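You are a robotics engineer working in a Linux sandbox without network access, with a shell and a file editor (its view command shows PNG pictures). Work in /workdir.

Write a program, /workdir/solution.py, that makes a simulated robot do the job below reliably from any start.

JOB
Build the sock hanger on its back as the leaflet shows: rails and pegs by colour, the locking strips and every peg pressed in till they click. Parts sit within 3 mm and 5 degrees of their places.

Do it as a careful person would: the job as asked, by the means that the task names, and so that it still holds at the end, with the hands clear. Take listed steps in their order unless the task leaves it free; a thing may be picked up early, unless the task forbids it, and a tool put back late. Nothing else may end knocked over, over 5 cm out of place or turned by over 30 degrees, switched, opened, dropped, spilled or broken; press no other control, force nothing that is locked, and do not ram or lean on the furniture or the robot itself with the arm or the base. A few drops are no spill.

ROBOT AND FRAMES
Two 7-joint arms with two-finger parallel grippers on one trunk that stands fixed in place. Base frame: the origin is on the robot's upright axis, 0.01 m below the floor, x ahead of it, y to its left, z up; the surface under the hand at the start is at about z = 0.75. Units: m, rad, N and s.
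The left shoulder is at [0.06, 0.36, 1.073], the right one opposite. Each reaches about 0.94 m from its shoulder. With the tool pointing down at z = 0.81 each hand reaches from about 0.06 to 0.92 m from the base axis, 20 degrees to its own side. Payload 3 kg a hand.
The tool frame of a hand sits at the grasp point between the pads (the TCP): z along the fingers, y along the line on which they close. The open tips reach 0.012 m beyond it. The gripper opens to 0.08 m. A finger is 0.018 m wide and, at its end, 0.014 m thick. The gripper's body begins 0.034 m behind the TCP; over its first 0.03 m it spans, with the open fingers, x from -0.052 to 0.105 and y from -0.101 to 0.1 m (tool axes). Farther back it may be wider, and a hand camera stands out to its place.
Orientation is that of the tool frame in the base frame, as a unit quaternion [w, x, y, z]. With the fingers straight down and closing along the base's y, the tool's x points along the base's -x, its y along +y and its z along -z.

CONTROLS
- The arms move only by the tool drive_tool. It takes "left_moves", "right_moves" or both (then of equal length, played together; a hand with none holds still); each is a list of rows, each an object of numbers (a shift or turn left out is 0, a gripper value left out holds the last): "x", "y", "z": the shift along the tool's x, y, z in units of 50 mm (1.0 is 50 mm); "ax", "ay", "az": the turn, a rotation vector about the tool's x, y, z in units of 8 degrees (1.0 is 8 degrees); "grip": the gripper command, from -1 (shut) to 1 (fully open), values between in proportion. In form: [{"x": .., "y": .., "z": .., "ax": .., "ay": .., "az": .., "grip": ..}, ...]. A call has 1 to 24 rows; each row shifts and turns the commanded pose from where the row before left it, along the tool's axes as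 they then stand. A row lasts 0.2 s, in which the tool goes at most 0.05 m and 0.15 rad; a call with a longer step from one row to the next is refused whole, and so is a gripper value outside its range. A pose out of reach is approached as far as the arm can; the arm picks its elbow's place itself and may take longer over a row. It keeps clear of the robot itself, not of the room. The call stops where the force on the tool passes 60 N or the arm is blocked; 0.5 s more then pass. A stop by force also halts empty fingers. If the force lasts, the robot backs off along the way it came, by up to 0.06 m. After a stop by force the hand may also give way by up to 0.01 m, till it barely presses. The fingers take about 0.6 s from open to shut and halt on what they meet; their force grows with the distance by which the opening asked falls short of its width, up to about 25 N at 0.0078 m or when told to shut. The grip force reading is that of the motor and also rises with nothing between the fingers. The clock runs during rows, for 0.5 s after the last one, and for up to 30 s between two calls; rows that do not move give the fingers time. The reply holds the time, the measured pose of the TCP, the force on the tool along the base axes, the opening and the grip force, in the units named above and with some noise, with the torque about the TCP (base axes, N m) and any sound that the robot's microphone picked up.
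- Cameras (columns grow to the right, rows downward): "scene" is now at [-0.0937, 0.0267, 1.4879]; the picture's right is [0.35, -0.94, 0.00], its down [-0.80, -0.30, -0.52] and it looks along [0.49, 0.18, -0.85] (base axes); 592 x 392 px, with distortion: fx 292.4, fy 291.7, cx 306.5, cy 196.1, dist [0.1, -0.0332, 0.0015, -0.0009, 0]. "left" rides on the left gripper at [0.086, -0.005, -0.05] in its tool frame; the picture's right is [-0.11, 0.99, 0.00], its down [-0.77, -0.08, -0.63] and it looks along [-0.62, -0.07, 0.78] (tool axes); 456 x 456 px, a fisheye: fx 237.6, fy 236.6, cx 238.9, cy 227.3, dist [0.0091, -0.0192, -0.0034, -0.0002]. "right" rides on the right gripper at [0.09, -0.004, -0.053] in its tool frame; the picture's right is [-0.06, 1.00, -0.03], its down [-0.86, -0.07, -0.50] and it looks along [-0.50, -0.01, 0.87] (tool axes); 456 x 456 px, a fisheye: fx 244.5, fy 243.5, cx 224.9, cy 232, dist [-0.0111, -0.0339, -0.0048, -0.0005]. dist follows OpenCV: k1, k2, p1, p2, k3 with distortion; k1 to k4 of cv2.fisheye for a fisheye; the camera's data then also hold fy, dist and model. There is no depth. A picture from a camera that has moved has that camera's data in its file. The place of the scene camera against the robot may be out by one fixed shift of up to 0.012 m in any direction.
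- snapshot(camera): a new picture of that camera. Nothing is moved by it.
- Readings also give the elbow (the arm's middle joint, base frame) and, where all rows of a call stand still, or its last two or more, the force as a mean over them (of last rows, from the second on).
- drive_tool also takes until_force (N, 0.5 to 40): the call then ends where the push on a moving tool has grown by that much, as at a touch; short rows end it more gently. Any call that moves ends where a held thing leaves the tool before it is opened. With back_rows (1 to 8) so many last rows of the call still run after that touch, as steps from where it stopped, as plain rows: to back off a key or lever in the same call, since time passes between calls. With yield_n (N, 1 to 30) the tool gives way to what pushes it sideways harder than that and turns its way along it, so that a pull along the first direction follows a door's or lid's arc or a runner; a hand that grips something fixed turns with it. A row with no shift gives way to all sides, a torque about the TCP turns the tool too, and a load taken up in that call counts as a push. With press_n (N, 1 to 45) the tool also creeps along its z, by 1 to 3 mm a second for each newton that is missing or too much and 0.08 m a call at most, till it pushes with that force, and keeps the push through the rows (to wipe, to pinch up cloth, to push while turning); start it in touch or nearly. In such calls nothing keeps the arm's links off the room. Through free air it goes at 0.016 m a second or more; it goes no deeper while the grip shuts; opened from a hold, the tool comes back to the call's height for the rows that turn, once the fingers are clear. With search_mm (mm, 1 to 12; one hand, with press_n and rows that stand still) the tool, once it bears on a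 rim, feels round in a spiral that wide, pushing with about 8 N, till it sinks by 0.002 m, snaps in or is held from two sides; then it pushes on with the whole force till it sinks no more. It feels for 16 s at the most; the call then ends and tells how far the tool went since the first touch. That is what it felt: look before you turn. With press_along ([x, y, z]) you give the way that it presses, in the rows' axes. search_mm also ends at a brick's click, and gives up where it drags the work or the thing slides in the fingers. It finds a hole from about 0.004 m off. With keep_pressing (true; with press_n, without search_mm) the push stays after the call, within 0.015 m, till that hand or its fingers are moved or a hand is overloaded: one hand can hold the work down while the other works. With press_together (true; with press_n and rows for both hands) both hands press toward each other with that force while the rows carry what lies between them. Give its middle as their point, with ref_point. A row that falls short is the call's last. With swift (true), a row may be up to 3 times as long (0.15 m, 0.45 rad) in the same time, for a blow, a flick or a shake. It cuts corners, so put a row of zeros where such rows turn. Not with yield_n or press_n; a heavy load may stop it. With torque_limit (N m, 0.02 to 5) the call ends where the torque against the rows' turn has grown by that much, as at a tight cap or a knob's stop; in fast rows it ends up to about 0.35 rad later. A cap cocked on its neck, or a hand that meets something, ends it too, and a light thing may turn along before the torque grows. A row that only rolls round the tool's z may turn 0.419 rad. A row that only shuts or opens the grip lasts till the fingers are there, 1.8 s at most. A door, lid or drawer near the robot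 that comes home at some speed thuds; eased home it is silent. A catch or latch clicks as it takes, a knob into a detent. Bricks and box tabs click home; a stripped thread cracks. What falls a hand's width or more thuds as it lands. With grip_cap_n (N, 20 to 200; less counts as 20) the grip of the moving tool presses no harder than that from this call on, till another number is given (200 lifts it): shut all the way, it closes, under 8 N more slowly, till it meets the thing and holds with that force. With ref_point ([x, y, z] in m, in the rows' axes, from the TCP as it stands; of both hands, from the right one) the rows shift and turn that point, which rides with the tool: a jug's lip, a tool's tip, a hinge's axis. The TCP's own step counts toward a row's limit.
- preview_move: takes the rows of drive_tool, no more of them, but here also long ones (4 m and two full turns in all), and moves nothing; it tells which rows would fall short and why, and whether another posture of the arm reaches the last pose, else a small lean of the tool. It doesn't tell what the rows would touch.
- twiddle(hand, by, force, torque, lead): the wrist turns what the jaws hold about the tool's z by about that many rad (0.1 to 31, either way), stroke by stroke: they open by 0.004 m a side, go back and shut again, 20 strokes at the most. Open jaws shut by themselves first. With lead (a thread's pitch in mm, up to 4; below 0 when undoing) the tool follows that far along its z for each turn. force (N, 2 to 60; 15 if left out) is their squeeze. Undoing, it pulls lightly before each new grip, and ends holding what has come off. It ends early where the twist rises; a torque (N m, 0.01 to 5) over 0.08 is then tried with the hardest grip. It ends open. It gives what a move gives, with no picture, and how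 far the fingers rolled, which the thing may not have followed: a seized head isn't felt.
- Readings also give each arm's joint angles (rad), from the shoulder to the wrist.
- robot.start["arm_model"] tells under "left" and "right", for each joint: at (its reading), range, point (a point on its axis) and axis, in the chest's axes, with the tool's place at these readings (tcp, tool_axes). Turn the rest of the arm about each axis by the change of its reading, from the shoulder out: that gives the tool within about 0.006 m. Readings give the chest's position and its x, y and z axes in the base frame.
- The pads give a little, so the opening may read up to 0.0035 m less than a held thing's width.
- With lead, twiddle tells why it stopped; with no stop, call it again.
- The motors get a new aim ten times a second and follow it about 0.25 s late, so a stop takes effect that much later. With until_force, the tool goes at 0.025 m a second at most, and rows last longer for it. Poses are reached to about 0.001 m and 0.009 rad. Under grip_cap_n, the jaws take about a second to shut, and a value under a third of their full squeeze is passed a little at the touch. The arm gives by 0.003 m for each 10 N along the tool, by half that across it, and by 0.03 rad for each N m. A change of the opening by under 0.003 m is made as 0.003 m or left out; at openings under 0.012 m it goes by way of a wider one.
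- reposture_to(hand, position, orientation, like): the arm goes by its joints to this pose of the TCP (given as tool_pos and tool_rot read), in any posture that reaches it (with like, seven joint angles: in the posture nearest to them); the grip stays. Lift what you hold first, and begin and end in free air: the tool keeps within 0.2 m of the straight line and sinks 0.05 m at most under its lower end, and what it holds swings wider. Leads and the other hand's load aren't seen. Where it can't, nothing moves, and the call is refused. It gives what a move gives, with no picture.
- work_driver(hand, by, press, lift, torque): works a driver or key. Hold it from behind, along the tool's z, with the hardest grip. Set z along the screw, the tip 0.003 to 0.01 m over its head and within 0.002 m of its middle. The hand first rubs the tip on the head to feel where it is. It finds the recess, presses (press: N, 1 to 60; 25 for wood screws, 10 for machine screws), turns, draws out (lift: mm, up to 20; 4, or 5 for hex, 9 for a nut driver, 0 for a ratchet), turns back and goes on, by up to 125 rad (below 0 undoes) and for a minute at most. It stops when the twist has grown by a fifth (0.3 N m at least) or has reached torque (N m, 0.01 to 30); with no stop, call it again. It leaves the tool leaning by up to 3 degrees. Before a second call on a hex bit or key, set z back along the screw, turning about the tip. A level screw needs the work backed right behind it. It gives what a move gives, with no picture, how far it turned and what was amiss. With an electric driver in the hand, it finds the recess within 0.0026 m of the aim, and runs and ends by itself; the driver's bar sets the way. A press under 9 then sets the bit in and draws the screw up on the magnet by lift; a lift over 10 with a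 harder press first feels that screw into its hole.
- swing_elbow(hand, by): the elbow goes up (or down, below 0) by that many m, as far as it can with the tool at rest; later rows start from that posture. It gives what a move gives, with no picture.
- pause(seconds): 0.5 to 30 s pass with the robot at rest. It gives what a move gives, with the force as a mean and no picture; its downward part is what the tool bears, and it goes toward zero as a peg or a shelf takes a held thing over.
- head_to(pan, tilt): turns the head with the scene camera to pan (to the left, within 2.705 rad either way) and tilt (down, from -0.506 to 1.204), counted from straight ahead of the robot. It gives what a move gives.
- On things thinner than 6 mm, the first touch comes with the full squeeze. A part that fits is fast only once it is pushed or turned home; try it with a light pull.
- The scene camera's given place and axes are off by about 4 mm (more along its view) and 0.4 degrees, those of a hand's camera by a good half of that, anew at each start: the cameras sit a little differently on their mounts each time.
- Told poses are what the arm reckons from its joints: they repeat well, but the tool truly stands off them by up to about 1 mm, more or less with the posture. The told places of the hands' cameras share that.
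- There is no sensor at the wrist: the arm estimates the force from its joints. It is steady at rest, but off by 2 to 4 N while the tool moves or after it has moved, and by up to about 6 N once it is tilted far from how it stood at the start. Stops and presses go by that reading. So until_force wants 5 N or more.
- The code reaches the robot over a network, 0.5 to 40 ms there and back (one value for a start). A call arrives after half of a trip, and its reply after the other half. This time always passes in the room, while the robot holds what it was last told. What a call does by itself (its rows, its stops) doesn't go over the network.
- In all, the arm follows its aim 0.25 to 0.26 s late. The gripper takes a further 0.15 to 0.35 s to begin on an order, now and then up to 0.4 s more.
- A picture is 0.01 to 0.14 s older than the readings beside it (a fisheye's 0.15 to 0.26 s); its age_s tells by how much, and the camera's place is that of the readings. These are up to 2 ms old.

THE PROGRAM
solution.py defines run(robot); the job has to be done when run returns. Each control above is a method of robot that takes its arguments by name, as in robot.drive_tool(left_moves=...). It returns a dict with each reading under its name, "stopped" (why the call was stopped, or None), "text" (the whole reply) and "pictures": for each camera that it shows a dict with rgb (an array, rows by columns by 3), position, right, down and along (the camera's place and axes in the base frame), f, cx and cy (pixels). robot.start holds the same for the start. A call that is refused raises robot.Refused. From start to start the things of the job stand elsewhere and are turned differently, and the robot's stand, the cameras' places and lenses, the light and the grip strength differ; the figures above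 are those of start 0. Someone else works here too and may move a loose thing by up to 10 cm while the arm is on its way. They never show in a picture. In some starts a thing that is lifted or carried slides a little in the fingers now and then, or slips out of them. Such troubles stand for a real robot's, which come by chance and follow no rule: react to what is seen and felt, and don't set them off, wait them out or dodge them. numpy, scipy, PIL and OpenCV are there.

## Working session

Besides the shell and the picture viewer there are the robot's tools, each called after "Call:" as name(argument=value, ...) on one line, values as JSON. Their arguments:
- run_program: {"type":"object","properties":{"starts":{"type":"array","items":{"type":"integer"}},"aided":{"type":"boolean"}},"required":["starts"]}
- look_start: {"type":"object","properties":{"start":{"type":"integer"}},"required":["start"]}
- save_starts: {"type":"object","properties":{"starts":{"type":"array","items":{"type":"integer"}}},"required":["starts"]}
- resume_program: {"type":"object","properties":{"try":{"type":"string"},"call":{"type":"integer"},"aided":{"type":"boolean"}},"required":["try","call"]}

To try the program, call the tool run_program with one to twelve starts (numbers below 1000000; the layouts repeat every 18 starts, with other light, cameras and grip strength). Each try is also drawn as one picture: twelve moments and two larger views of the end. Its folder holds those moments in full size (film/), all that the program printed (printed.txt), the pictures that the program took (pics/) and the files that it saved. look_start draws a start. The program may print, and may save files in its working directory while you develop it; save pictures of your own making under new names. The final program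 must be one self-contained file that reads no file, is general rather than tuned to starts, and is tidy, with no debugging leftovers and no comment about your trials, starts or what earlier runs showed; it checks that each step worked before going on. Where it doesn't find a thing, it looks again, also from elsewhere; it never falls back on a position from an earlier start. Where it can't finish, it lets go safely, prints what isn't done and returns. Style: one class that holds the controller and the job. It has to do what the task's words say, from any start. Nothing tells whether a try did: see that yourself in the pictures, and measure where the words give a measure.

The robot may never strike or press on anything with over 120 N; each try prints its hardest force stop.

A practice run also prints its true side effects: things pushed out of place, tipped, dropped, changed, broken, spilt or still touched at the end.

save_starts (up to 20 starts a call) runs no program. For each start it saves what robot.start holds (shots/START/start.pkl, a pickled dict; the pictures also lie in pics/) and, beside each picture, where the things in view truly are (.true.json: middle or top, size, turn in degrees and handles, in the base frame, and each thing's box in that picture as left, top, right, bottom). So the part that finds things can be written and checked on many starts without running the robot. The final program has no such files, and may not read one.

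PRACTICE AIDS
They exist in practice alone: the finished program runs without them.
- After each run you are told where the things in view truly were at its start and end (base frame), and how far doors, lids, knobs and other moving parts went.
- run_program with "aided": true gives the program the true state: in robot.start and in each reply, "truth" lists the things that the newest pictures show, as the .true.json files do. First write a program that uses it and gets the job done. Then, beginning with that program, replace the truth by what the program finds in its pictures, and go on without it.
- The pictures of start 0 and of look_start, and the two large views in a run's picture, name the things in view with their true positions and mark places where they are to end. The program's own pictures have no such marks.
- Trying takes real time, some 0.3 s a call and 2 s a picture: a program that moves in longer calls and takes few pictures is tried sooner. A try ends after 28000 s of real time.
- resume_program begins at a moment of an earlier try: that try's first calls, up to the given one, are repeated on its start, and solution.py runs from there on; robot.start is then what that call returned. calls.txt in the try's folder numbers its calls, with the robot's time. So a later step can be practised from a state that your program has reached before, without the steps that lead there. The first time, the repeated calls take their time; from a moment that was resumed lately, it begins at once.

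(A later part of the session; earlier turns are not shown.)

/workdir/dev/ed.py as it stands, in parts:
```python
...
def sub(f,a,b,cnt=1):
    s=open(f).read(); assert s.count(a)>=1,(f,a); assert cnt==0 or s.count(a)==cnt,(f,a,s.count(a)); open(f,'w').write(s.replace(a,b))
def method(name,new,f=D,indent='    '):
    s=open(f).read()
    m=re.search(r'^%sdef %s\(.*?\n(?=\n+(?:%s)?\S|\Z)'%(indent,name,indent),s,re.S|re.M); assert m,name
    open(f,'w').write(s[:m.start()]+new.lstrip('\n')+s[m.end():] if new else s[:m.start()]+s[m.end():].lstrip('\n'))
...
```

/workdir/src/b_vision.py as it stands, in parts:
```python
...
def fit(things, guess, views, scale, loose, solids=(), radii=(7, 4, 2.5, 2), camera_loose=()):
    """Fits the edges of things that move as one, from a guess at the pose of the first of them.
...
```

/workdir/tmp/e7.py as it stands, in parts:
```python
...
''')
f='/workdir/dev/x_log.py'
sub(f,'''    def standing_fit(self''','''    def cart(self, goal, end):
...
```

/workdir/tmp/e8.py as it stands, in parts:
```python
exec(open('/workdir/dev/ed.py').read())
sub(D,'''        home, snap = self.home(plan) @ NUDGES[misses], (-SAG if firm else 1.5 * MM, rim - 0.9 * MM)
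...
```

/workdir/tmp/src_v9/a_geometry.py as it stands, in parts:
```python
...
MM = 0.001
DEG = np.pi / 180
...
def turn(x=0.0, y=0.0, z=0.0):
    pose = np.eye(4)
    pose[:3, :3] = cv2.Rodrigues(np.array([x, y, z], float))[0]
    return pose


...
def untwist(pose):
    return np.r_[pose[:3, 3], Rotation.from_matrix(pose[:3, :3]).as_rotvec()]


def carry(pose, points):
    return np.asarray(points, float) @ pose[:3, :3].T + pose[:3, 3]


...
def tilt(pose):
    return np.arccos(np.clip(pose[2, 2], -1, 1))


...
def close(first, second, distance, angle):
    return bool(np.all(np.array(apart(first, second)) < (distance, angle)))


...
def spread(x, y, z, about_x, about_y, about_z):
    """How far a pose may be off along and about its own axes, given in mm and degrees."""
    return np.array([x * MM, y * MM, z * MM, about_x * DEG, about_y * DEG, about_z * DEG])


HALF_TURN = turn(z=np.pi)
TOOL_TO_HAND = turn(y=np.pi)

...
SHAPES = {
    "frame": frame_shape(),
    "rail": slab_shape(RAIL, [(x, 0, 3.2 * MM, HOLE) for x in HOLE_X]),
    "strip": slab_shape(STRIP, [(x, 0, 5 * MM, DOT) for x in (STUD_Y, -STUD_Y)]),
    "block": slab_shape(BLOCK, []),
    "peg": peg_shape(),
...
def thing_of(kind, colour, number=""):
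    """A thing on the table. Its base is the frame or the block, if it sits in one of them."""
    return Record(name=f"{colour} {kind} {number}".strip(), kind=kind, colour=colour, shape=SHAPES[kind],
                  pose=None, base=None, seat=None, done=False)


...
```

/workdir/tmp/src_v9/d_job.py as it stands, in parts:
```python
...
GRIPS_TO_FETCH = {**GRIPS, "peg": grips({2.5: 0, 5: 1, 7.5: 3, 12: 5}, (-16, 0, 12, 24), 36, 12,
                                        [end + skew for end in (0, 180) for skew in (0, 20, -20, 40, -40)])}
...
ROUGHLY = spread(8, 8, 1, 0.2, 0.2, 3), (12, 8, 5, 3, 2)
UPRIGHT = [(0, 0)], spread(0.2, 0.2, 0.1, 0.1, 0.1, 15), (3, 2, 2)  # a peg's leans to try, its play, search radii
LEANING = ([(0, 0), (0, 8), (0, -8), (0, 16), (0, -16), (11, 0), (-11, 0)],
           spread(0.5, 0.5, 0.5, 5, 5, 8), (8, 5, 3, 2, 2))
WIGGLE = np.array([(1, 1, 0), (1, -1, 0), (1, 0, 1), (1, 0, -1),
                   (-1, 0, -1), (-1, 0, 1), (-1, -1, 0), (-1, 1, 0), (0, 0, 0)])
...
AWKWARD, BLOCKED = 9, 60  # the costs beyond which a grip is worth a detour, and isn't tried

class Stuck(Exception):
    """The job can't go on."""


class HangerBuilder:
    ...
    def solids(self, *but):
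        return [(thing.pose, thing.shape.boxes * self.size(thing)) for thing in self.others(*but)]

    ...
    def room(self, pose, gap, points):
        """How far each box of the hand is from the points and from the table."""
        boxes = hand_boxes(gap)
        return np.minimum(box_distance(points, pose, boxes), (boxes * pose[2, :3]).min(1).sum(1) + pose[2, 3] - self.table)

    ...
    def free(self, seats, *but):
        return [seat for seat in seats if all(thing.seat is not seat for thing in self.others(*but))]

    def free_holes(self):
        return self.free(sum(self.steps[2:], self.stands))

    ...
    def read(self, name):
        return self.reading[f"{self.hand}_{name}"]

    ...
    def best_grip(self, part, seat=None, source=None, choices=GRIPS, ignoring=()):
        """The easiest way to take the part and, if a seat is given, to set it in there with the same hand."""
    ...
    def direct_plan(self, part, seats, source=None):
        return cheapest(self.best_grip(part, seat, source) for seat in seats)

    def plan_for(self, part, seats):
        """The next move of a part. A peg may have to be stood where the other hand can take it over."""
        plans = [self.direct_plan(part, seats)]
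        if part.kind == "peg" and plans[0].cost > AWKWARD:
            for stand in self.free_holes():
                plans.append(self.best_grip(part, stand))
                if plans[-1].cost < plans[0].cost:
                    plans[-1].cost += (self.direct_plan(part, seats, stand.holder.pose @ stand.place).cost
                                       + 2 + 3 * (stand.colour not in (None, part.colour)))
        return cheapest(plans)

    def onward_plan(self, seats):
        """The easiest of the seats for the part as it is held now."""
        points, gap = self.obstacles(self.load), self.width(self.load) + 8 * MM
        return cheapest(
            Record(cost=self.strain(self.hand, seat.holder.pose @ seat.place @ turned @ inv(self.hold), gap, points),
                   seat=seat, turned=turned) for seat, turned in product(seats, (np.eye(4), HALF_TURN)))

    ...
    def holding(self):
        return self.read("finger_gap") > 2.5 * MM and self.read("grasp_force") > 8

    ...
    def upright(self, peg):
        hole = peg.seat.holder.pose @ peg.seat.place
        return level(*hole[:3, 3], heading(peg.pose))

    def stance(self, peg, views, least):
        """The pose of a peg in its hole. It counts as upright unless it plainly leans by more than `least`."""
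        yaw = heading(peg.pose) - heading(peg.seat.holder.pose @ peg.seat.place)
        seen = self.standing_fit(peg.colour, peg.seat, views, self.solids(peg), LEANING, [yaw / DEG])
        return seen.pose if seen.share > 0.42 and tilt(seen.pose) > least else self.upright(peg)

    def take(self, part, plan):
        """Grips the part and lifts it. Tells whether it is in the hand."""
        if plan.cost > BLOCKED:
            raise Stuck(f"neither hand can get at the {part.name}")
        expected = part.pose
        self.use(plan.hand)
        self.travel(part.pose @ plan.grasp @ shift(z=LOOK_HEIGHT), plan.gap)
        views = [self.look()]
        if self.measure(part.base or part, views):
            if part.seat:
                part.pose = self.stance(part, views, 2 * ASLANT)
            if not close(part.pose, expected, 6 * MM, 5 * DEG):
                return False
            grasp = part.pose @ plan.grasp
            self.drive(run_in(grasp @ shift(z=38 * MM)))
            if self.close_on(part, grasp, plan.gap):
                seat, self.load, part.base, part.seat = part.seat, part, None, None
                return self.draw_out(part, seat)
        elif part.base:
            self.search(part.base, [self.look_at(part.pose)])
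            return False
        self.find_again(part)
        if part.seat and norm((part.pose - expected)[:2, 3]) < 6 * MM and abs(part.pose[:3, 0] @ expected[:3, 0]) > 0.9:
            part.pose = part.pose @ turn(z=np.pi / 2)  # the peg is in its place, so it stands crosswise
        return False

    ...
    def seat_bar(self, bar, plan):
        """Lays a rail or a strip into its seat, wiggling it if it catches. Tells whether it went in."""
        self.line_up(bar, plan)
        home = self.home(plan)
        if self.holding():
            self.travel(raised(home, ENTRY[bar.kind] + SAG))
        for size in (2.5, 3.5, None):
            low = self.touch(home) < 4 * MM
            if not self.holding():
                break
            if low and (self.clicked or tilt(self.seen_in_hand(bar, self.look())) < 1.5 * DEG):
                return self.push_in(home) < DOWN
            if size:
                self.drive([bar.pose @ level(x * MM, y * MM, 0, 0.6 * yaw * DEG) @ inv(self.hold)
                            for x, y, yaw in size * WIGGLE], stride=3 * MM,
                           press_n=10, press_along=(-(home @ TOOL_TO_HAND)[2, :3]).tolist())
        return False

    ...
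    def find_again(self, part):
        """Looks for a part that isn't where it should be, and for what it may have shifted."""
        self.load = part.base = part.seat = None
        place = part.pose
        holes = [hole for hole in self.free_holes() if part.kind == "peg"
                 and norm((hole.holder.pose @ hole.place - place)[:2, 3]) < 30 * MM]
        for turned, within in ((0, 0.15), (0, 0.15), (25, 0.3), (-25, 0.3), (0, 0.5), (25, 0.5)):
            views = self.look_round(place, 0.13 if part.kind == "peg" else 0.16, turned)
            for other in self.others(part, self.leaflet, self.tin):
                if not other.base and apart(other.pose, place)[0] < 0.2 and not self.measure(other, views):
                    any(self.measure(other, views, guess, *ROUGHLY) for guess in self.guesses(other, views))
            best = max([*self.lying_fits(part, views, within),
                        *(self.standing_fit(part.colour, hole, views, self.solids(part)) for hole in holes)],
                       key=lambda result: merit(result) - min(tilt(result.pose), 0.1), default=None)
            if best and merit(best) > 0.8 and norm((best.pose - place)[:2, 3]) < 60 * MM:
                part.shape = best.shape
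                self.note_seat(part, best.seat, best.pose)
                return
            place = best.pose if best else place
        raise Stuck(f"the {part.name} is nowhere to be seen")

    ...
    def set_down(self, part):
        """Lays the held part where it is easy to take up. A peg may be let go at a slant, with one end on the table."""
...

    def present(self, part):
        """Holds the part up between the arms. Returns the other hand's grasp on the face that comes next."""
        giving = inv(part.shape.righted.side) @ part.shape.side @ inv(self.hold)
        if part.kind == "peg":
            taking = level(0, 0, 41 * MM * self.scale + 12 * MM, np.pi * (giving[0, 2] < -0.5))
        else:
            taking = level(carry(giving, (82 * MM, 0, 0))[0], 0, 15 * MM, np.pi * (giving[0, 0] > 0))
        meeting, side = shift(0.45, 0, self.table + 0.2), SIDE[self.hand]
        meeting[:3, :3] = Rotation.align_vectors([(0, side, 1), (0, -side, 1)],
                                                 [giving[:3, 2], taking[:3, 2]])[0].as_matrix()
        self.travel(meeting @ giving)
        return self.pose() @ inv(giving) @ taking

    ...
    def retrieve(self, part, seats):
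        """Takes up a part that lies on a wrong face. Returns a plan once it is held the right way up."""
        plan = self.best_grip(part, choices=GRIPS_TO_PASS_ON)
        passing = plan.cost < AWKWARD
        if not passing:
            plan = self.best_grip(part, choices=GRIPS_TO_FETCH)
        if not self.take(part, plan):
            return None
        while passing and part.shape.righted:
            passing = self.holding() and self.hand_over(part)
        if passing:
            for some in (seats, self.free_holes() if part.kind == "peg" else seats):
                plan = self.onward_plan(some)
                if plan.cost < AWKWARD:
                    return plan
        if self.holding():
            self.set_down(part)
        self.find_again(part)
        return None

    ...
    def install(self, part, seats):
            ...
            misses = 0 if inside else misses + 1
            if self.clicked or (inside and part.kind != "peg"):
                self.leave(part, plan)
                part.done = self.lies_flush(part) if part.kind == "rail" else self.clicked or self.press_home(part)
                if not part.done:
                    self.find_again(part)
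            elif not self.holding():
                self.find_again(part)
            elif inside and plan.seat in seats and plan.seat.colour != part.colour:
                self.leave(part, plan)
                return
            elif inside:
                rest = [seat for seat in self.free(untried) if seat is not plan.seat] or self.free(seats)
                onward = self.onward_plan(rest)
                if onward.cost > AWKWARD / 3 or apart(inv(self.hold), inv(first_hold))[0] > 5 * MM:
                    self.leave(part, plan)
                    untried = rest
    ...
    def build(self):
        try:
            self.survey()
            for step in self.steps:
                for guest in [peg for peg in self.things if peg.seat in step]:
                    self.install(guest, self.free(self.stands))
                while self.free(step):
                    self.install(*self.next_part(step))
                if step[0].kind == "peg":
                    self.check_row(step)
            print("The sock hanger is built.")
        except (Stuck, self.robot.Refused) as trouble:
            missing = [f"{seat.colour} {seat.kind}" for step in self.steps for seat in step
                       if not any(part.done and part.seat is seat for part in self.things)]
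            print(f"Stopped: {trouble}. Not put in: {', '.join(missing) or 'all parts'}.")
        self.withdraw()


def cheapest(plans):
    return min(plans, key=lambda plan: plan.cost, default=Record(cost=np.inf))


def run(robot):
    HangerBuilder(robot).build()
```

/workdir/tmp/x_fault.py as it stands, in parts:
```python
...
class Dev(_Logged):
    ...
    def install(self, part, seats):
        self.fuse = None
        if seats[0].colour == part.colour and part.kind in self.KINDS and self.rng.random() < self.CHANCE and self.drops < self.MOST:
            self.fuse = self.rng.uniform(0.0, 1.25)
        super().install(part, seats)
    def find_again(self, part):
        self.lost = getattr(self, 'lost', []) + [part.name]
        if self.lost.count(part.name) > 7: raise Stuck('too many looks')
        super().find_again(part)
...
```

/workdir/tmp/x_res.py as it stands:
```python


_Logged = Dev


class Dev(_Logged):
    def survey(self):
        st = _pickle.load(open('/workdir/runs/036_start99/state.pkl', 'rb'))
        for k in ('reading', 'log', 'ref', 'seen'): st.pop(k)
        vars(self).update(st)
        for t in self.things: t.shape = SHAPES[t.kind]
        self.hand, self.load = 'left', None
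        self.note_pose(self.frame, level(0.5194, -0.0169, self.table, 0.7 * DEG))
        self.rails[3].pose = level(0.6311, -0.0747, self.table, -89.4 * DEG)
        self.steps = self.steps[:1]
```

```bash
cd /workdir && cat src/b_vision.py src/c_reach.py; cat dev/mk.sh dev/mkf.sh dev/ed.py
```

```text
# ---------------------------------------------------------------- pictures

def camera_pose(picture):
    """The camera's pose as the robot tells it."""
    left, _, right = np.linalg.svd(np.array([picture[k] for k in ("right", "down", "along")], float).T)
    pose = shift(*picture["position"])
    pose[:3, :3] = left @ right
    return pose


def balanced(rgb):
    """The picture with its colour cast removed, going by the dark grey table top."""
    rgb = rgb.astype(np.float32)
    coarse = cv2.blur(rgb, (7, 7))[::4, ::4].reshape(-1, 3)
    top = coarse.max(1)
    grey = coarse[(top > 25) & (top < 125) & (top - coarse.min(1) < 0.3 * top)]
    if len(grey) < 200:
        return rgb
    return rgb / np.median(grey / grey.mean(1, keepdims=True), axis=0)


def view_of(picture, pose, hand=None, gap=0.0):
    rgb = balanced(np.asarray(picture["rgb"]))
    return Record(
        rgb=rgb, hsv=cv2.cvtColor(cv2.GaussianBlur(rgb, (0, 0), 0.7) / 255, cv2.COLOR_RGB2HSV),
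        focal=np.array([picture["f"], picture.get("fy", picture["f"])], float),
        centre=np.array([picture["cx"], picture["cy"]], float),
        dist=np.r_[picture.get("dist", ()), np.zeros(5)], fisheye=picture.get("model") == "fisheye",
        pose=pose, hand=hand, gap=gap, masks={})


def lens(view, local):
    """The pixels of points given in the camera's frame."""
    k = view.dist
    if view.fisheye:
        radius = norm(local[:, :2], axis=1) + 1e-12
        angle = np.minimum(np.arctan2(radius, local[:, 2]), 1.35)
        bent = angle * np.polyval([k[3], k[2], k[1], k[0], 1], angle ** 2)
        return local[:, :2] * (bent / radius)[:, None] * view.focal + view.centre
    x, y = np.clip(local[:, :2] / np.maximum(local[:, 2:], 1e-6), -1.6, 1.6).T
    square = x * x + y * y
    gain = np.polyval([k[4], k[1], k[0], 1], square)
    return np.c_[x * gain + 2 * k[2] * x * y + k[3] * (square + 2 * x * x),
                 y * gain + 2 * k[3] * x * y + k[2] * (square + 2 * y * y)] * view.focal + view.centre


def project(view, points):
    return lens(view, carry(inv(view.pose), points))


def in_sight(view, points, solids=()):
    """Which points are inside the picture and behind neither the hand nor one of the solids."""
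    local = carry(inv(view.pose), points)
    pixels = lens(view, local)
    seen = ((pixels > 4) & (pixels < np.array(view.rgb.shape[1::-1]) - 5)).all(1)
    seen &= unit(local)[:, 2] > np.cos(58 * DEG)
    if view.hand is not None:
        solids = [(view.hand, hand_boxes(view.gap)), *solids]
    for pose, boxes in solids:
        seen[seen] = ~hidden(view.pose[:3, 3], points[seen], pose, boxes)
    return seen


def sample(image, pixels, smooth=cv2.INTER_LINEAR):
    pixels = np.asarray(pixels, np.float32)
    if pixels.ndim == 2:
        return sample(image, pixels[None], smooth)[0]
    return cv2.remap(image, pixels[..., 0], pixels[..., 1], smooth, borderMode=cv2.BORDER_REPLICATE)


def ramp(values, middle, width):
    return np.clip((values - middle) / width + 0.5, 0, 1)


def mask(view, colour):
    """How well each pixel has this colour, from 0 to 1."""
    if colour not in view.masks:
        hue, saturation, value = cv2.split(view.hsv)
        if colour == "white":
            result = ramp(value * (1 - saturation), 0.52, 0.4) * ramp(-saturation, -0.3, 0.2)
        else:
            middle, half, least = HUES[colour]
            result = (ramp(-abs(wrap(hue - middle, 360)), -half, 8) * ramp(saturation, least, 0.14)
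                      * ramp(saturation * value, 0.06, 0.05))
        view.masks[colour] = result.astype(np.float32)
    return view.masks[colour]


def blank_out(view, colour, points):
    """Leaves it open whether the part of the picture that the points span has this colour."""
    pixels = project(view, points[carry(inv(view.pose), points)[:, 2] > 0])
    if len(pixels) > 2:
        outline = [cv2.convexHull(np.int32(pixels))]
        cv2.polylines(cv2.fillPoly(mask(view, colour), outline, 0.5), outline, True, 0.5, 5)


# ---------------------------------------------------------------- finding things

CELL = 3 * MM
MAP_X, MAP_Y = np.arange(0.1, 1.1, CELL), np.arange(-0.8, 1.1, CELL)


def top_map(views, colours, z, solids=(), neutral=()):
    """A map of the plane at height z: 1 where it has one of the colours, -1 where not.

    It is 0 where the plane is unseen or has a neutral colour.
    """
    grid = np.stack([*np.meshgrid(MAP_X, MAP_Y, indexing="ij"), np.full((len(MAP_X), len(MAP_Y)), z)], -1)
    points = grid.reshape(-1, 3)
    total, weights = 0.0, 1e-6
    for view in views:
        image, blank = (np.minimum(sum(mask(view, colour) for colour in some), 1) for some in (colours, neutral))
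        weight = in_sight(view, points, solids) / norm(points - view.pose[:3, 3], axis=1) ** 4
        weight = weight.reshape(grid.shape[:2])
        total += weight * sample(np.float32((2 * image - 1) * (1 - blank)), project(view, points).reshape(*weight.shape, 2))
        weights += weight
    return (total / weights).astype(np.float32)


def footprint(boxes, yaw, half, grow=0.0):
    """The turned boxes from above, as a square piece of map round their origin."""
    image = np.zeros((2 * half + 1, 2 * half + 1), np.uint8)
    for low, high in boxes:
        outline = np.array(rectangle(*((high - low)[:2] / 2 + grow - CELL / 2), *(high + low)[:2] / 2))
        cells = outline @ turn(z=yaw)[:2, :2].T / CELL + half
        cv2.fillConvexPoly(image, np.int32(np.round(cells[:, ::-1] * 16)), 1, shift=4)
    return image.astype(np.float32)


def matches(chart, boxes, count, upright=False):
    """The best places (score, x, y, yaw) where the map shows the boxes' footprint and nothing round it.

    An upright thing covers the map behind it too.
    """
    best, best_yaw = np.full(chart.shape, -1.0), np.zeros(chart.shape)
    half = int((norm(box_corners(boxes)[:, :2], axis=1).max() + 0.05) / CELL)
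    outer = boxes - [(0, 0, 0), (30 * MM * upright, 0, 0)]
    for yaw in np.arange(-90, 90, 2.5) * DEG / (1 + upright):
        inside = footprint(boxes, yaw, half)
        around = np.maximum(footprint(outer, yaw, half, 18 * MM * (1 + upright))
                            - footprint(boxes, yaw, half, 6 * MM), 0)
        score = cv2.filter2D(chart, -1, (inside / inside.sum() - around / around.sum()) / 2,
                             borderType=cv2.BORDER_CONSTANT)
        best_yaw[score > best] = yaw
        best = np.maximum(best, score)
    found = []
    for _ in range(count):
        i, j = np.unravel_index(best.argmax(), best.shape)
        found.append((best[i, j], MAP_X[i], MAP_Y[j], best_yaw[i, j]))
        local = np.stack(np.meshgrid(MAP_X - MAP_X[i], MAP_Y - MAP_Y[j], indexing="ij"), -1)
        local = abs(local @ turn(z=best_yaw[i, j])[:2, :2])
        best[(local < box_corners(boxes)[:, :2].max(0) + 10 * MM).all(2)] = -1
    return found


# ---------------------------------------------------------------- measuring things

def usable_edges(view, edges, pose, scale, solids, with_creases):
    """The samples that show as a clean step: points, pixels, inward normals and cues.

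    Creases run between the top and a side, which may be too dark to show against the table.
    """
    points = edges[:, 0] * scale
    to_camera = inv(view.pose) @ pose
    pixels = lens(view, carry(to_camera, points))
    along = lens(view, carry(to_camera, points + edges[:, 1] * MM)) - pixels
    normals = unit(np.c_[-along[:, 1], along[:, 0]])
    to_eye = inv(to_camera)[:3, 3] - points
    front = np.array([(edges[:, i] * to_eye).sum(1) > 0 for i in (2, 4)])
    top = np.array([edges[:, i] @ pose[2, :3] > 0.9 for i in (2, 4)])
    width = np.array([((lens(view, carry(to_camera, points + edges[:, i] * scale)) - pixels) * normals).sum(1)
                      for i in (3, 5)])
    creases = with_creases & top.any(0) & (front & (abs(width) > 2)).all(0)
    front = np.where(creases, top, front & (abs(width) > 0.3))
    cues, inward = np.where(creases, CREASE, edges[:, 6, 0]), np.where(front[0], width[0], width[1])
    keep = (front[0] != front[1]) & (abs(inward) > 2) & (front[0] | (cues < HOLE))
    keep[keep] = in_sight(view, carry(pose, points[keep]), solids)
    return points[keep], pixels[keep], (normals * np.sign(inward)[:, None])[keep], cues[keep]


def find_steps(view, colour, pixels, normals, cues, radius):
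    """How far along each normal the picture steps into the colour, and whether it does at all."""
    pitch, span = 0.25, 7
    offsets = np.arange(-radius - 2 * span * pitch, radius + 2 * span * pitch + 1e-6, pitch)
    line = pixels[:, None] + offsets[None, :, None] * normals[:, None]
    aside = np.c_[-normals[:, 1], normals[:, 0]][:, None]
    rgb = sum(sample(view.rgb, line + k * aside, cv2.INTER_CUBIC) for k in (-1, 0, 1)) / 3
    shade = rgb.max(2)
    member = np.where(np.isin(cues, (CREASE, HOLE))[:, None], shade / (shade.max(1, keepdims=True) + 1),
                      sum(sample(mask(view, colour), line + k * aside) for k in (-1, 1)) / 2)
    slope = gaussian_filter1d(rgb, 2.5, axis=1, order=1, mode="nearest") / pitch
    rise = np.roll(member, -span, 1) - np.roll(member, 2 * span - 3, 1)
    score = norm(slope, axis=2) * np.clip(rise, 0, 0.6) * (1 - 0.4 * (offsets / radius) ** 2)
    rows, at = np.arange(len(pixels)), np.where(abs(offsets) <= radius, score, -1).argmax(1)
    steep = (slope * unit(rgb[rows, at + span] - rgb[rows, at - span])[:, None]).sum(2)
    peak = np.where(abs(np.arange(len(offsets)) - at[:, None]) <= 5, steep, -1e9).argmax(1)
    before, top, after = (steep[rows, peak + k] for k in (-1, 0, 1))
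    found = (top >= before) & (top >= after) & (top > 4) & (rise[rows, at] > 0.2)
    fine = np.clip(0.5 * (before - after) / (before - 2 * top + after - 1e-6), -1, 1)
    return offsets[peak] + pitch * fine, found


def fit(things, guess, views, scale, loose, solids=(), radii=(7, 4, 2.5, 2), camera_loose=()):
    """Fits the edges of things that move as one, from a guess at the pose of the first of them.

    The guess may be off by about `loose`. With camera_loose (six figures for the camera's mount,
    one for the scale) these are fitted too. `support` is the share of the edges that agree, for
    the motion in the plane that they confirm least. Pegs that ride along only hide things.
    """
    sigma = np.r_[loose, 0.25, camera_loose]
    state = np.zeros(14)
    places = [np.eye(4)] + [inv(things[0].pose) @ thing.pose for thing in things[1:]]

    def misses(values, seen):
        body, mount = guess @ twist(values), twist(values[7:13])
        return np.concatenate([
            ((lens(view, carry(inv(view.pose @ mount) @ body, points * (scale + values[13])))
              - target) * normals).sum(1) - values[6] for view, points, target, normals in seen])

    for radius in radii:
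        pose, size = guess @ twist(state), scale + state[13]
        own = [(pose @ place, thing.shape.boxes * size) for thing, place in zip(things, places)]
        seen, found, marks = [], np.zeros(0, bool), np.zeros(0, bool)
        for view, (i, thing) in product(views, enumerate(things)):
            if i and thing.kind == "peg":
                continue
            moved = Record(**{**vars(view), "pose": view.pose @ twist(state[7:13])})
            others = own if thing.kind == "frame" else own[:i] + own[i + 1:]
            points, pixels, normals, cues = usable_edges(moved, thing.shape.edges, own[i][0], size,
                                                         [*solids, *others], thing.kind in ("rail", "strip"))
            if len(points):
                offset, hit = find_steps(view, thing.colour, pixels, normals, cues, radius)
                target = pixels + offset[:, None] * normals
                keep = hit | (cues != CREASE)  # a crease shows only in some lights
                seen.append((view, carry(places[i], points[keep]) / size, target[keep], normals[keep]))
                found, marks = np.r_[found, hit[keep]], np.r_[marks, cues[keep] >= HOLE]
        if found.sum() < 12:
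            return Record(pose=guess, support=0.0, share=0.0, marked=0.0, count=len(found), mount=np.eye(4), scale=scale)
        miss = misses(state, seen)
        slopes = np.array([(misses(state + 1e-3 * s * np.eye(14)[i], seen) - miss) * 1e3
                           for i, s in enumerate(sigma)]).T
        before = state[:len(sigma)] / sigma
        step = np.zeros(len(sigma))
        for tolerance in np.geomspace(radius / 2, max(0.35, radius / 8), 6):
            trust = found / (1 + ((miss + slopes @ step) / tolerance) ** 2) ** 1.5 / 0.6 ** 2
            step = -np.linalg.solve((slopes.T * trust) @ slopes + np.eye(len(sigma)),
                                    slopes.T @ (trust * miss) + before)
        state[:len(sigma)] += step * sigma
    agrees = found & (abs(miss + slopes @ step) < 0.8)
    planar = unit(slopes[:, [0, 1, 5]] / sigma[[0, 1, 5]] * (1, 1, 4 / things[0].shape.size[:2].max()))
    whole, part = planar.T @ planar, planar[agrees].T @ planar[agrees]
    support = np.linalg.eigvals(np.linalg.solve(whole + 0.05 * np.eye(3), part)).real.min()
    return Record(pose=guess @ twist(state), support=support, share=agrees[~marks].mean(), count=len(agrees),
                  marked=(agrees[marks] - 0.25).sum() / (marks.sum() + 12), mount=twist(state[7:13]), scale=scale + state[13])


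def merit(result):
    return result.share + result.support + result.marked


def peg_swing(view, colour, hold, scale):
    """Roughly the swing about the TCP that brings a held peg's tip to where the hand's camera sees it."""
    axis = project(view, carry(view.hand @ hold, np.outer(np.arange(45, -70, -0.25) * MM, (0, 0, 1))))
    hue, saturation, _ = sample(view.hsv, axis, cv2.INTER_NEAREST).T
    hue = wrap(hue - hue[0], 360)
    alike = (abs(hue - np.median(hue[:80])) < 11) & (saturation > 0.73 * np.median(saturation[:80]))
    tip = axis[np.cumsum(np.maximum(alike, sample(mask(view, colour), axis)) - 0.6).argmax()]
    foot, down = np.r_[PEG_FOOT, PEG_FOOT * (-1, 1, 1)] * scale, unit(axis[-1] - axis[0])
    return min(np.arange(-40, 40, 0.25) * DEG, key=lambda swing: abs(
        ((project(view, carry(view.hand @ turn(y=swing) @ hold, foot)) - tip) @ down).max()))


# ---------------------------------------------------------------- the arms

HANDS = ("left", "right")
SIDE = {"left": 1, "right": -1}
ROW_KEYS, ROW_UNITS = ("x", "y", "z", "ax", "ay", "az"), spread(50, 50, 50, 8, 8, 8)
FULLY_OPEN = 80 * MM
SHORTEST_SPAN, LONGEST_SPAN = 0.2126, 0.7194


def shoulder(hand):
    return np.array([0.06, 0.36 * SIDE[hand], 1.073])


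def bearing(hand, pose):
    x, y, _ = pose[:3, 3] - shoulder(hand)
    return np.arctan2(y, x)


def wrist_span(hand, pose):
    """The distance from the shoulder to the wrist with the hand at this pose."""
    x, y, z = carry(inv(pose), shoulder(hand))
    return np.hypot(np.hypot(x, y) - 0.088, z - 0.207)


def wrist_roll(hand, pose):
    """About how far the last joint stands from the middle of its range."""
    return wrap(heading(pose) - bearing(hand, pose) + SIDE[hand] * 45 * DEG)


def reach_margin(hand, pose):
    span = wrist_span(hand, pose)
    return min(LONGEST_SPAN - span, span - SHORTEST_SPAN, 0.1 * (2.55 - abs(wrist_roll(hand, pose))))


def within_reach(hand, pose, margin=3 * MM):
    """The pose, shifted toward or away from the shoulder as far as the arm needs."""
    outward = np.array([np.cos(bearing(hand, pose)), np.sin(bearing(hand, pose))])
    for _ in range(6):
        span = wrist_span(hand, pose)
        pose = shift(*outward * (np.clip(span, SHORTEST_SPAN + margin, LONGEST_SPAN - margin) - span)) @ pose
    return pose


def straight(start, end, stride):
    """The poses after start on the straight way to end, each within one row of the last."""
    six = untwist(inv(start) @ end)
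    count = int(max(norm(six[:3]) / stride, norm(six[3:]) / 0.14)) + 1
    return [start @ twist(six * (i + 1) / count) for i in range(count)]


def sweep(hand, start, end):
    """Poses from start to end that turn the hand the way round that its wrist allows."""
    angle = (wrist_roll(hand, end) - wrist_roll(hand, start)) + (bearing(hand, end) - bearing(hand, start))
    first, last = (np.r_[pose[:3, 3], untwist(pose @ turn(z=-heading(pose)))[3:]] for pose in (start, end))
    count = int(max(norm((last - first)[:3]) / 0.04, (abs(angle) + norm((last - first)[3:])) / 0.135)) + 2
    return [twist(first + (last - first) * s) @ turn(z=heading(start) + angle * s)
            for s in np.linspace(0, 1, count)]


def run_in(goal):
    """The last two poses of a way. The arm rounds off small steps, so the last one is kept large."""
    return [raised(goal, 5 * MM) @ turn(x=1.5 * DEG), goal]
#!/bin/sh
# mk.sh [dev class file]: builds solution.py
cd /workdir
if [ -n "$1" ]; then cat src/*.py dev/wrap.py "$@" > solution.py; else cat src/*.py > solution.py; fi
python3 -c "import ast;ast.parse(open('solution.py').read())" && wc -l solution.py
#!/bin/sh
# mkf.sh kinds chance most steps seed
cd /workdir
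sed "s/@KINDS@/'$1'/; s/@CHANCE@/$2/; s/@MOST@/$3/; s/@STEPS@/$4/; s/@SEED@/${5:-0}/" dev/x_fault.py > tmp/x_fault.py
sh dev/mk.sh dev/x_log.py tmp/x_fault.py
import re
A,B,C,D='/workdir/src/a_geometry.py','/workdir/src/b_vision.py','/workdir/src/c_reach.py','/workdir/src/d_job.py'
def sub(f,a,b,cnt=1):
    s=open(f).read(); assert s.count(a)>=1,(f,a); assert cnt==0 or s.count(a)==cnt,(f,a,s.count(a)); open(f,'w').write(s.replace(a,b))
def method(name,new,f=D,indent='    '):
    s=open(f).read()
    m=re.search(r'^%sdef %s\(.*?\n(?=\n+(?:%s)?\S|\Z)'%(indent,name,indent),s,re.S|re.M); assert m,name
    open(f,'w').write(s[:m.start()]+new.lstrip('\n')+s[m.end():] if new else s[:m.start()]+s[m.end():].lstrip('\n'))
def func(f,name,new): method(name,new,f,'')
```

```bash
cd /workdir && cat runs/045_start170/printed.txt | cut -c1-1500; cat dev/wrap.py; cat dev/x_res.py; cat dev/x_log.py
```

```text
Stopped: the pink peg 3 won't go home. Not put in: blue peg, blue peg, blue peg, yellow peg, yellow peg, yellow peg, green peg, green peg, green peg, pink peg, pink peg, pink peg.
s0.991 G25  yRl. gRlww. pRl. bRl[c17]. oSl.P! oSl.P! bPr<thud@208><DROP@209>(LOST@209)(face 1 t4 z19)[room@216 pPrf9.2 pP/30.5:30?/27.4:30?/0.0:30 sh0.00?/31.0:30?/28.0:30?/0.0:30 sh0.00?/30.7:30?/27.4:30?/0.0:30 sh0.00?/30.8:30?/27.8:30?/0.0:30 sh0.00?/31.0:30?/28.0:30?/0.0:30 sh0.00?/30.6:30?/28.0:30?/0.0:30 sh0.00?/30.7:30?/27.7:30?/0.0:30 sh0.00?/27.1:30?/0.0:30 sh0.00?/30.6:30?/27.8:30?/0.0:30 sh0.00?/30.8:30?/28.1:30?/0.0:30 sh0.00?/30.6:30? tilts 91,30,


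# ================================================================ development only
import pickle as _pickle, traceback as _traceback


class Tap:
    """Logs every call."""
    def __init__(self, robot):
        self._robot, self.start, self.Refused = robot, robot.start, robot.Refused
        self.n, self.last, self.shots, self.tag = 0, robot.start, [], ''
        self.file = open('trace.txt', 'w')

    def note(self, *a):
        print(*a, file=self.file, flush=True)

    def __getattr__(self, name):
        def call(**kw):
            self.n += 1
            try:
                r = getattr(self._robot, name)(**kw)
            except self.Refused as e:
                self.note(self.n, name, 'REFUSED', e)
                raise
            if name == 'snapshot':
                self.shots.append(dict(n=self.n, tag=self.tag, cam=kw['camera'], pic=r['pictures'][kw['camera']], truth=r.get('truth'),
                                       reading={k: v for k, v in self.last.items() if k != 'pictures'}))
                self.note(self.n, 'snapshot', kw['camera'], '#%d' % (len(self.shots) - 1), self.tag)
            elif 'time' in r:
                self.last = r
                h = kw.get('hand') or ('right' if 'right_moves' in kw else 'left')
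                known = set(self.start) | {'truth'}
                extra = {k: v for k, v in r.items() if k not in known and 'joints allow' not in k and 'mean force' not in k and 'stopped in' not in k}
                q = r[h + '_tool_rot']
                p = np.eye(4); p[:3, :3] = Rotation.from_quat(np.roll(q, -1)).as_matrix(); p = p @ TOOL_TO_HAND
                lean = untwist(turn(z=-heading(p)) @ p)[3:5] / DEG
                self.note(self.n, name[:5], h[0], len(kw.get(h + '_moves', ())), {k: v for k, v in kw.items() if 'moves' not in k and name != 'reposture_to'} or '', 't', r['time'],
                          r[h + '_tool_pos'], 'yaw %.1f lean %.1f %.1f' % (heading(p) / DEG, *lean), 'F', r[h + '_wrist_force'], 'gap', r[h + '_finger_gap'], r[h + '_grasp_force'], *(['J', np.round(r[h + '_joint angles'], 1).tolist()] if r[h + '_tool_pos'][2] > 0.93 and self.n > 50 else []),
                          ('STOP ' + r['stopped'].replace('the force on the tool changed by as much as was asked', 'FORCE').split('; the commanded')[0][:230]) if r['stopped'] else '', extra or '')
            return r
        return call


def _six(p):
    return np.array2string(untwist(p) / spread(1, 1, 1, 1, 1, 1), precision=2, suppress_small=True, max_line_width=200)


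_fit = fit


def fit(things, guess, views, *a, **k):
    r = _fit(things, guess, views, *a, **k)
    TAP.note('      fit', things[0].colour, things[0].kind, len(things), 'v', len(views), 'at', np.round(r.pose[:3, 3] * 1000, 1), '%.1f' % (heading(r.pose) / DEG), 'd', _six(inv(guess) @ r.pose),
             'sup %.2f share %.2f n %d' % (r.support, r.share, r.count))
    return r


def run(robot):
    global TAP
    TAP = Tap(robot)
    job = Dev(TAP)
    try:
        job.build()
    except Exception:
        TAP.note(_traceback.format_exc()); print(_traceback.format_exc()[-150:])
    finally:
        _pickle.dump(TAP.shots, open('shots.pkl', 'wb'))
        _pickle.dump({k: v for k, v in vars(job).items() if k not in ('robot', 'views')}, open('state.pkl', 'wb'))



_Logged = Dev


class Dev(_Logged):
    def survey(self):
        st = _pickle.load(open('/workdir/runs/%s/state.pkl' % RUN, 'rb'))
        for k in ('reading', 'log', 'ref', 'seen'): st.pop(k)
        vars(self).update(st)
        for t in self.things: t.shape = SHAPES[t.kind]
        self.hand, self.load = HAND, None
        if FRAME: self.note_pose(self.frame, level(*FRAME[:2], self.table, FRAME[2] * DEG))
        if self.ground is None:
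            corners = np.concatenate([carry(pose, box_corners(boxes)) for pose, boxes in self.solids(self.tin)] + [carry(self.frame.pose, [(-.1, .45, 0), (.1, .45, 0)])])
            self.ground = cv2.convexHull(np.float32(corners[:, :2]))
        part = next(t for t in self.things if t.name == PART)
        part.pose, part.done = level(*PLACE, self.table, 0), False
        self.find_again(part)
        step = next(s for s in self.steps if (s[0].kind, s[0].colour) == (part.kind, part.colour))
        self.install(part, self.free(step))
        self.steps = []


class Dev(HangerBuilder):
    def build(self):
        self.log, self.ref, self.seen = [], None, {}
        TAP.log = self.log
        try:
            super().build()
        finally:
            try:
                T = self.robot.snapshot(camera='scene').get('truth') or []
                self.log.append(' tilts ' + ''.join('%d,' % t['tilt'] for t in T if t['tilt'] > 1))
            except Exception as e:
                print(e)
            print('s%.3f G%d' % (self.scale, getattr(self, 'gmax', 0)), ''.join(self.log))
    def drive(self, *a, **k):
        r = super().drive(*a, **k)
        self.gmax = max(getattr(self, 'gmax', 0), self.read('grasp_force'))
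        T = self.reading.get('truth') or []
        if self.load and self.load.kind != 'strip' and not self.load.shape.righted:
            C = [t for t in T if t['name'].startswith(self.load.colour) and t['name'].endswith(self.load.kind)]
            mid = self.load.pose @ shift(z=self.load.shape.size[2] / 2 * self.scale)
            if C:
                t = min(C, key=lambda t: norm(np.array(t['centre']) - mid[:3, 3]))
                e = carry(inv(mid), t['centre']) * 1000
                if norm(e) < 35:
                    TAP.note('        true-believed', np.round(e, 1), 'tilt', t['tilt'], '/ %.1f' % (tilt(self.load.pose) / DEG))
                    p = carry(inv(self.pose()), t['centre']) * 1000
                    if self.ref is None:
                        self.ref = p
                        if t['tilt'] > 2 or abs(e[2]) > 2.8: self.log.append('{kick@%d z%.0f t%d}' % (TAP.n, e[2], t['tilt']))
                    elif norm(p - self.ref) > 2.6:
                        self.log.append('{slid@%d %.0f %.0f t%d}' % (TAP.n, *(p - self.ref)[::2], t['tilt'])); self.ref = p
        if r and 'left the tool' in r: self.log.append('<OUT@%d>' % TAP.n)
        if 'press_n' in k: self.log.append('w')
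        if not self.load: self.ref = None
        if self.reading.get('heard') and 'snap' not in str(self.reading['heard']): self.log.append('<%s@%d>' % (self.reading['heard'], TAP.n))
        return r
    def install(self, part, seats):
        TAP.note('==', part.name); self.log.append(' ' + part.colour[0] + part.kind[0].upper())
        super().install(part, seats)
    def take(self, part, plan):
        TAP.note('-- take', part.name, plan.hand, '%.2f' % plan.cost, _six(plan.grasp), 'gap %.1f' % (plan.gap * 1000), 'to', plan.seat and plan.seat.name); TAP.tag = 'take ' + part.name
        r = super().take(part, plan)
        self.log.append((plan.hand[0] if r else '?') + ('[c%d]' % plan.cost if plan.cost > 9 else ''))
        return r
    def line_up(self, part, plan, *a):
        TAP.tag = 'line ' + part.name
        h0 = self.hold
        r = super().line_up(part, plan, *a)
        TAP.note('   hold changed', _six(inv(h0) @ self.hold))
        d = untwist(inv(h0) @ self.hold) / spread(1, 1, 1, 1, 1, 1)
        if max(abs(d[::2])) > 1.4: self.log.append('(h %.0f %.0f p%.0f)' % tuple(d[::2]))
        return r
    def push_in(self, home, snap=(0, 0)):
        part = self.load or Record(name='fingers', kind='none')
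        e = carry(inv(home), self.pose()[:3, 3]) * 1000
        r = super().push_in(home, snap); TAP.tag = 'after ' + part.name
        TAP.note('   pushed', part.name, '%.1f' % (r * 1000), self.clicked, 'first touch', np.round(e, 1))
        if part.kind == 'peg' and snap == (0, 0): self.log.append('f%.1f' % (STEM * self.scale * 1000 - r * 1000))
        else: self.log.append('!' if self.clicked else '.' if abs(r) < .0027 else '^%.1f@%d' % (r * 1000, TAP.n))
        return r
    def search(self, thing, views):
        TAP.note('-- search', thing.name)
        if len(self.log): self.log.append('(search %s@%d)' % (thing.name, TAP.n))
        return super().search(thing, views)
    def find_again(self, part, *a):
        TAP.note('-- LOST', part.name); self.log.append('(LOST@%d)' % TAP.n); TAP.tag = 'lost ' + part.name
        super().find_again(part, *a)
        face = 'seat' if part.seat else [s is part.shape for s in LYING[part.kind]].index(True)
        TAP.note('   found', face, _six(part.pose)); self.log.append('(face %s t%.0f z%.0f)' % (face, tilt(part.pose) / DEG, (part.pose[2, 3] - self.table) * 1000))
    def hand_over(self, part):
        TAP.note('-- hand over', part.name)
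        r = super().hand_over(part); self.log.append('H' if r else '(hand over failed@%d)' % TAP.n)
        return r
    def make_room(self, part):
        TAP.note('-- make room', part.name); self.log.append('[room@%d' % TAP.n)
        r = super().make_room(part); self.log.append(']')
        return r
    def draw_clear(self, part, cost):
        n, p = TAP.n, part.pose
        r = super().draw_clear(part, cost)
        if r: self.log.append('(DRAG@%d c%d %s)' % (n, min(cost, 999), np.round(untwist(inv(p) @ part.pose)[[0, 1, 5]] / (MM, MM, DEG))))
        return r
    def cart(self, goal, end):
        TAP.note('-- cart', _six(goal)); self.log.append('[CART@%d' % TAP.n)
        super().cart(goal, end); self.log.append(' %s]' % np.round(untwist(inv(goal) @ self.frame.pose)[[0, 1, 5]] / (MM, MM, DEG)))
    def standing_fit(self, colour, seat, views, solids, posture=UPRIGHT, yaws=range(0, 180, 30)):
        r = super().standing_fit(colour, seat, views, solids, posture, yaws)
        if len(yaws) == 1:
            T = [t['tilt'] for t in TAP.shots[-1]['truth'] or [] if 'peg' in t['name'] and norm(np.array(t['centre'])[:2] - r.pose[:2, 3]) < 0.02]
            TAP.note('   stance %.1f share %.2f true' % (tilt(r.pose) / DEG, r.share), T)
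            if tilt(r.pose) > 2.5 * DEG or r.share < 0.45 or sum(T) > 2: self.log.append('/%.1f:%s%s' % (tilt(r.pose) / DEG, '%d' % T[0] if T else '', ' sh%.2f' % r.share if r.share < .5 else ''))
        return r
    def glide(self, goal, gap=None):
        r = super().glide(goal, gap)
        if not r: self.log.append('(SHORT@%d)' % TAP.n)
        return r
    def check_row(self, seats):
        TAP.note('-- check row'); TAP.tag = 'row'; self.log.append(' |')
        super().check_row(seats)
    def draw_out(self, *a):
        TAP.tag = 'out'; n = TAP.n; r = super().draw_out(*a)
        if not r: self.log.append('(WEDGED@%d)' % n)
        return r
    def set_down(self, part):
        TAP.note('-- set down', part.name); self.log.append('(down@%d)' % TAP.n)
        return super().set_down(part)
    def press_home(self, part):
        TAP.note('-- press home', part.name); self.log.append('P')
        return super().press_home(part)


_peg_swing = peg_swing
def peg_swing(*a):
    r = _peg_swing(*a); TAP.note('   swing %.1f' % (r / DEG))
    if abs(r) > 2 * DEG: TAP.log.append('s%.0f' % (r / DEG))
    return r
```

```bash
cd /workdir && cp -r src tmp/src_v9b && cat > tmp/e1.py <<'EOF'
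exec(open('/workdir/dev/ed.py').read())
sub(D, '''UPRIGHT = [(0, 0)], spread(0.2, 0.2, 0.1, 0.1, 0.1, 15), (3, 2, 2)  # a peg's leans to try, its play, search radii
LEANING = ([(0, 0), (0, 8), (0, -8), (0, 16), (0, -16), (11, 0), (-11, 0)],
           spread(0.5, 0.5, 0.5, 5, 5, 8), (8, 5, 3, 2, 2))
''', '''UPRIGHT = Record(turns=[turn(z=yaw * DEG) for yaw in range(0, 180, 30)],
                 loose=spread(0.2, 0.2, 0.1, 0.1, 0.1, 15), radii=(3, 2, 2))
LEANING = Record(turns=[turn(y=y * DEG) for y in (0, 8, -8, 16, -16)] + [turn(x=x * DEG) for x in (11, -11)],
                 loose=spread(0.5, 0.5, 0.5, 5, 5, 8), radii=(8, 5, 3, 2, 2))
''')
method('standing_fit', '''
    def standing_fit(self, colour, seat, views, solids, posture=UPRIGHT, turned=UNTURNED):
        """The best fit of a peg that stands in the seat."""
        peg, start = thing_of("peg", colour), seat.holder.pose @ seat.place @ turned
        fits = [fit([peg], start @ more, views, self.scale, posture.loose, solids, posture.radii)
                for more in posture.turns]
        best = max(fits, key=lambda result: result.share - tilt(inv(start) @ result.pose))
        return Record(**vars(best), shape=peg.shape, seat=seat)
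''')
sub(A, 'HALF_TURN = turn(z=np.pi)\n', 'UNTURNED, HALF_TURN = np.eye(4), turn(z=np.pi)\n')
sub(D, 'product(seats, (np.eye(4), HALF_TURN))', 'product(seats, (UNTURNED, HALF_TURN))')
method('stance', '''
    def stance(self, peg, views, least):
        """The pose of a peg in its hole. It counts as upright unless it plainly leans by more than `least`."""
        turned = turn(*untwist(inv(peg.seat.holder.pose @ peg.seat.place) @ peg.pose)[3:])
        seen = self.standing_fit(peg.colour, peg.seat, views, self.solids(peg), LEANING, turned)
        pose = seen.pose if seen.share > 0.42 else peg.pose
        return pose if tilt(pose) > least else self.upright(peg)
''')
sub(D, 'if not close(part.pose, expected, 6 * MM, 5 * DEG):', 'if not close(part.pose, expected, 6 * MM, max(5 * DEG, tilt(expected) / 2)):')
method('free_holes', '''
    def free_holes(self, part):
        """Where a peg may stand. In the rail of another colour it could snap in for good."""
        return [seat for seat in self.free(sum(self.steps[2:], self.stands))
                if seat.kind == part.kind and seat.colour in (None, part.colour)]
''')
sub(D, '''        if part.kind == "peg" and plans[0].cost > AWKWARD:
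            for stand in self.free_holes():''', '''        if plans[0].cost > AWKWARD:
            for stand in self.free_holes(part):''')
sub(D, '''                    plans[-1].cost += (self.direct_plan(part, seats, stand.holder.pose @ stand.place).cost
                                       + 2 + 3 * (stand.colour not in (None, part.colour)))
''', '''                    plans[-1].cost += 2 + self.direct_plan(part, seats, stand.holder.pose @ stand.place).cost
''')
sub(D, '''        holes = [hole for hole in self.free_holes() if part.kind == "peg"
                 and norm((hole.holder.pose @ hole.place - place)[:2, 3]) < 30 * MM]
''', '''        holes = [hole for hole in self.free_holes(part)
                 if norm((hole.holder.pose @ hole.place - place)[:2, 3]) < 30 * MM]
''')
sub(D, 'for some in (seats, self.free_holes() if part.kind == "peg" else seats):', 'for some in (seats, self.free_holes(part)):')
method('make_room', '''
    def make_room(self, part):
        """Moves the loose pegs that keep the hands from a fallen peg. Tells whether there were any."""
        loose = [peg for peg in self.things if peg.seat and not peg.done]
        plan = self.best_grip(part, choices=GRIPS_TO_FETCH, ignoring=loose)

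        def in_way(pose):
            points = carry(pose, SHAPES["peg"].hull * self.scale)
            return plan.cost < BLOCKED and self.room(part.pose @ plan.grasp, plan.gap, points).min() < 4 * MM

        blocking = [peg for peg in loose if in_way(peg.pose)]
        for peg in blocking:
            stands = [stand for stand in self.free(self.stands) if not in_way(stand.holder.pose @ stand.place)]
            if self.direct_plan(peg, stands).cost < BLOCKED:
                self.install(peg, stands)
            elif self.take(peg, self.best_grip(peg)):
                self.put_by(peg)
        return bool(blocking)
''')
sub(D, '''    def present(self, part):''', '''    def put_by(self, part):
        """Lays the part down, unless it has fallen already, and sees how it lies."""
        if self.holding():
            self.set_down(part)
        self.find_again(part)

    def present(self, part):''')
sub(D, '''        if self.holding():
            self.set_down(part)
        self.find_again(part)
        return None
''', '''        self.put_by(part)
        return None
''')
sub(D, '''                    self.set_down(part)
                    self.find_again(part)
        if not part.done:''', '''                    self.put_by(part)
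        if not part.done:''')
sub(D, 'elif inside and plan.seat in seats and plan.seat.colour != part.colour:', 'elif inside and plan.seat in seats and plan.seat.holder is self.block:')
sub(D, '''                for guest in [peg for peg in self.things if peg.seat in step]:
                    self.install(guest, self.free(self.stands))
''', '')
sub('/workdir/dev/x_log.py', '''    def standing_fit(self, colour, seat, views, solids, posture=UPRIGHT, yaws=range(0, 180, 30)):
        r = super().standing_fit(colour, seat, views, solids, posture, yaws)
        if len(yaws) == 1:''', '''    def standing_fit(self, colour, seat, views, solids, posture=UPRIGHT, *a):
        r = super().standing_fit(colour, seat, views, solids, posture, *a)
        if posture is LEANING:''')
EOF
python3 tmp/e1.py && grep -n "holder.pose @ .*place" src/d_job.py | wc -l; cat dev/x_fault.py
```

```text
10


_Logged = Dev


class Dev(_Logged):
    """Lets go of parts on the way, to try the recovery."""
    KINDS, CHANCE, MOST = @KINDS@, @CHANCE@, @MOST@
    STEPS = @STEPS@
    def build(self):
        self.rng = np.random.default_rng(int(np.asarray(self.reading['pictures']['scene']['rgb']).sum()) + @SEED@)
        self.fuse, self.drops = None, 0
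        super().build()
    def find_seats(self, views):
        super().find_seats(views)
        self.steps = self.steps[:self.STEPS]
    def install(self, part, seats):
        self.fuse = None
        if seats[0].colour == part.colour and part.kind in self.KINDS and self.rng.random() < self.CHANCE and self.drops < self.MOST:
            self.fuse = self.rng.uniform(0.0, 1.25)
        super().install(part, seats)
    def find_again(self, part):
        self.lost = getattr(self, 'lost', []) + [part.name]
        if self.lost.count(part.name) > 7: raise Stuck('too many looks')
        super().find_again(part)
    def drive(self, way=(), gap=None, *a, **k):
        if self.load and self.fuse is not None and len(way) > 3:
            n = min(len(way), 1 + int(self.fuse * (len(way) - 2)))
            self.fuse, self.drops = None, self.drops + 1
            way = list(way[:n])
            if self.load.kind != 'peg' and self.rng.random() < 0.4:
                way[-1] = raised(way[-1], 0.05) @ turn(x=self.rng.choice([-1, 1]) * 50 * DEG)
                way.insert(-1, raised(way[-2] if n > 1 else self.pose(), 0.05))
            super().drive(way, gap, *a, **k)
            super().drive(gap=self.width(self.load) + 4 * MM)
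            super().drive(gap=0.0)
            self.log.append('<DROP@%d>' % TAP.n); TAP.note('<DROP>')
            return 'the held thing left the tool'
        return super().drive(way, gap, *a, **k)
```

```bash
cd /workdir && cat > tmp/e2.py <<'EOF'
exec(open('/workdir/dev/ed.py').read())
method('make_room', '''
    def make_room(self, part):
        """Moves a loose peg that keeps the hands from a fallen one. Tells whether there was any."""
        loose = [peg for peg in self.things if peg.seat and not peg.done]
        plan = self.best_grip(part, choices=GRIPS_TO_FETCH, ignoring=loose)

        def in_way(pose):
            points = carry(pose, SHAPES["peg"].hull * self.scale)
            return plan.cost < BLOCKED and self.room(part.pose @ plan.grasp, plan.gap, points).min() < 4 * MM

        peg = next((peg for peg in loose if in_way(peg.pose)), None)
        stands = [stand for stand in self.free(self.stands) if not in_way(stand.holder.pose @ stand.place)]
        if peg and self.direct_plan(peg, stands).cost < BLOCKED:
            self.install(peg, stands)
        elif peg and self.take(peg, self.best_grip(peg)):
            self.put_by(peg)
        return peg is not None
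''')
s=open(D).read()
s,n=re.subn(r'([\w.]+)\.holder\.pose @ \1\.place', r'site(\1)', s)
print(n)
s=s.replace('''def cheapest(plans):
    return min(plans, key=lambda plan: plan.cost, default=Record(cost=np.inf))


''','')
s=s.replace('''class Stuck(Exception):''','''def site(seat):
    """The pose of a part that is in the seat."""
    return seat.holder.pose @ seat.place


def cheapest(plans):
    return min(plans, key=lambda plan: plan.cost, default=Record(cost=np.inf))


class Stuck(Exception):''')
open(D,'w').write(s)
EOF
python3 tmp/e2.py && grep -n "site(" src/d_job.py && sh dev/mkf.sh "peg" 0.5 4 6 6
```

```text
10
49:def site(seat):
333:        peg, start = thing_of("peg", colour), site(seat) @ turned
398:        target = site(seat) if seat else source
434:                    plans[-1].cost += 2 + self.direct_plan(part, seats, site(stand)).cost
441:            Record(cost=self.strain(self.hand, site(seat) @ turned @ inv(self.hold), gap, points),
456:        hole = site(peg.seat)
461:        turned = turn(*untwist(inv(site(peg.seat)) @ peg.pose)[3:])
551:        return site(plan.seat) @ plan.turned @ inv(self.hold)
651:        self.note_seat(part, plan.seat, site(plan.seat) @ plan.turned)
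730:                 if norm((site(hole) - place)[:2, 3]) < 30 * MM]
843:        stands = [stand for stand in self.free(self.stands) if not in_way(site(stand))]
1923 solution.py
```

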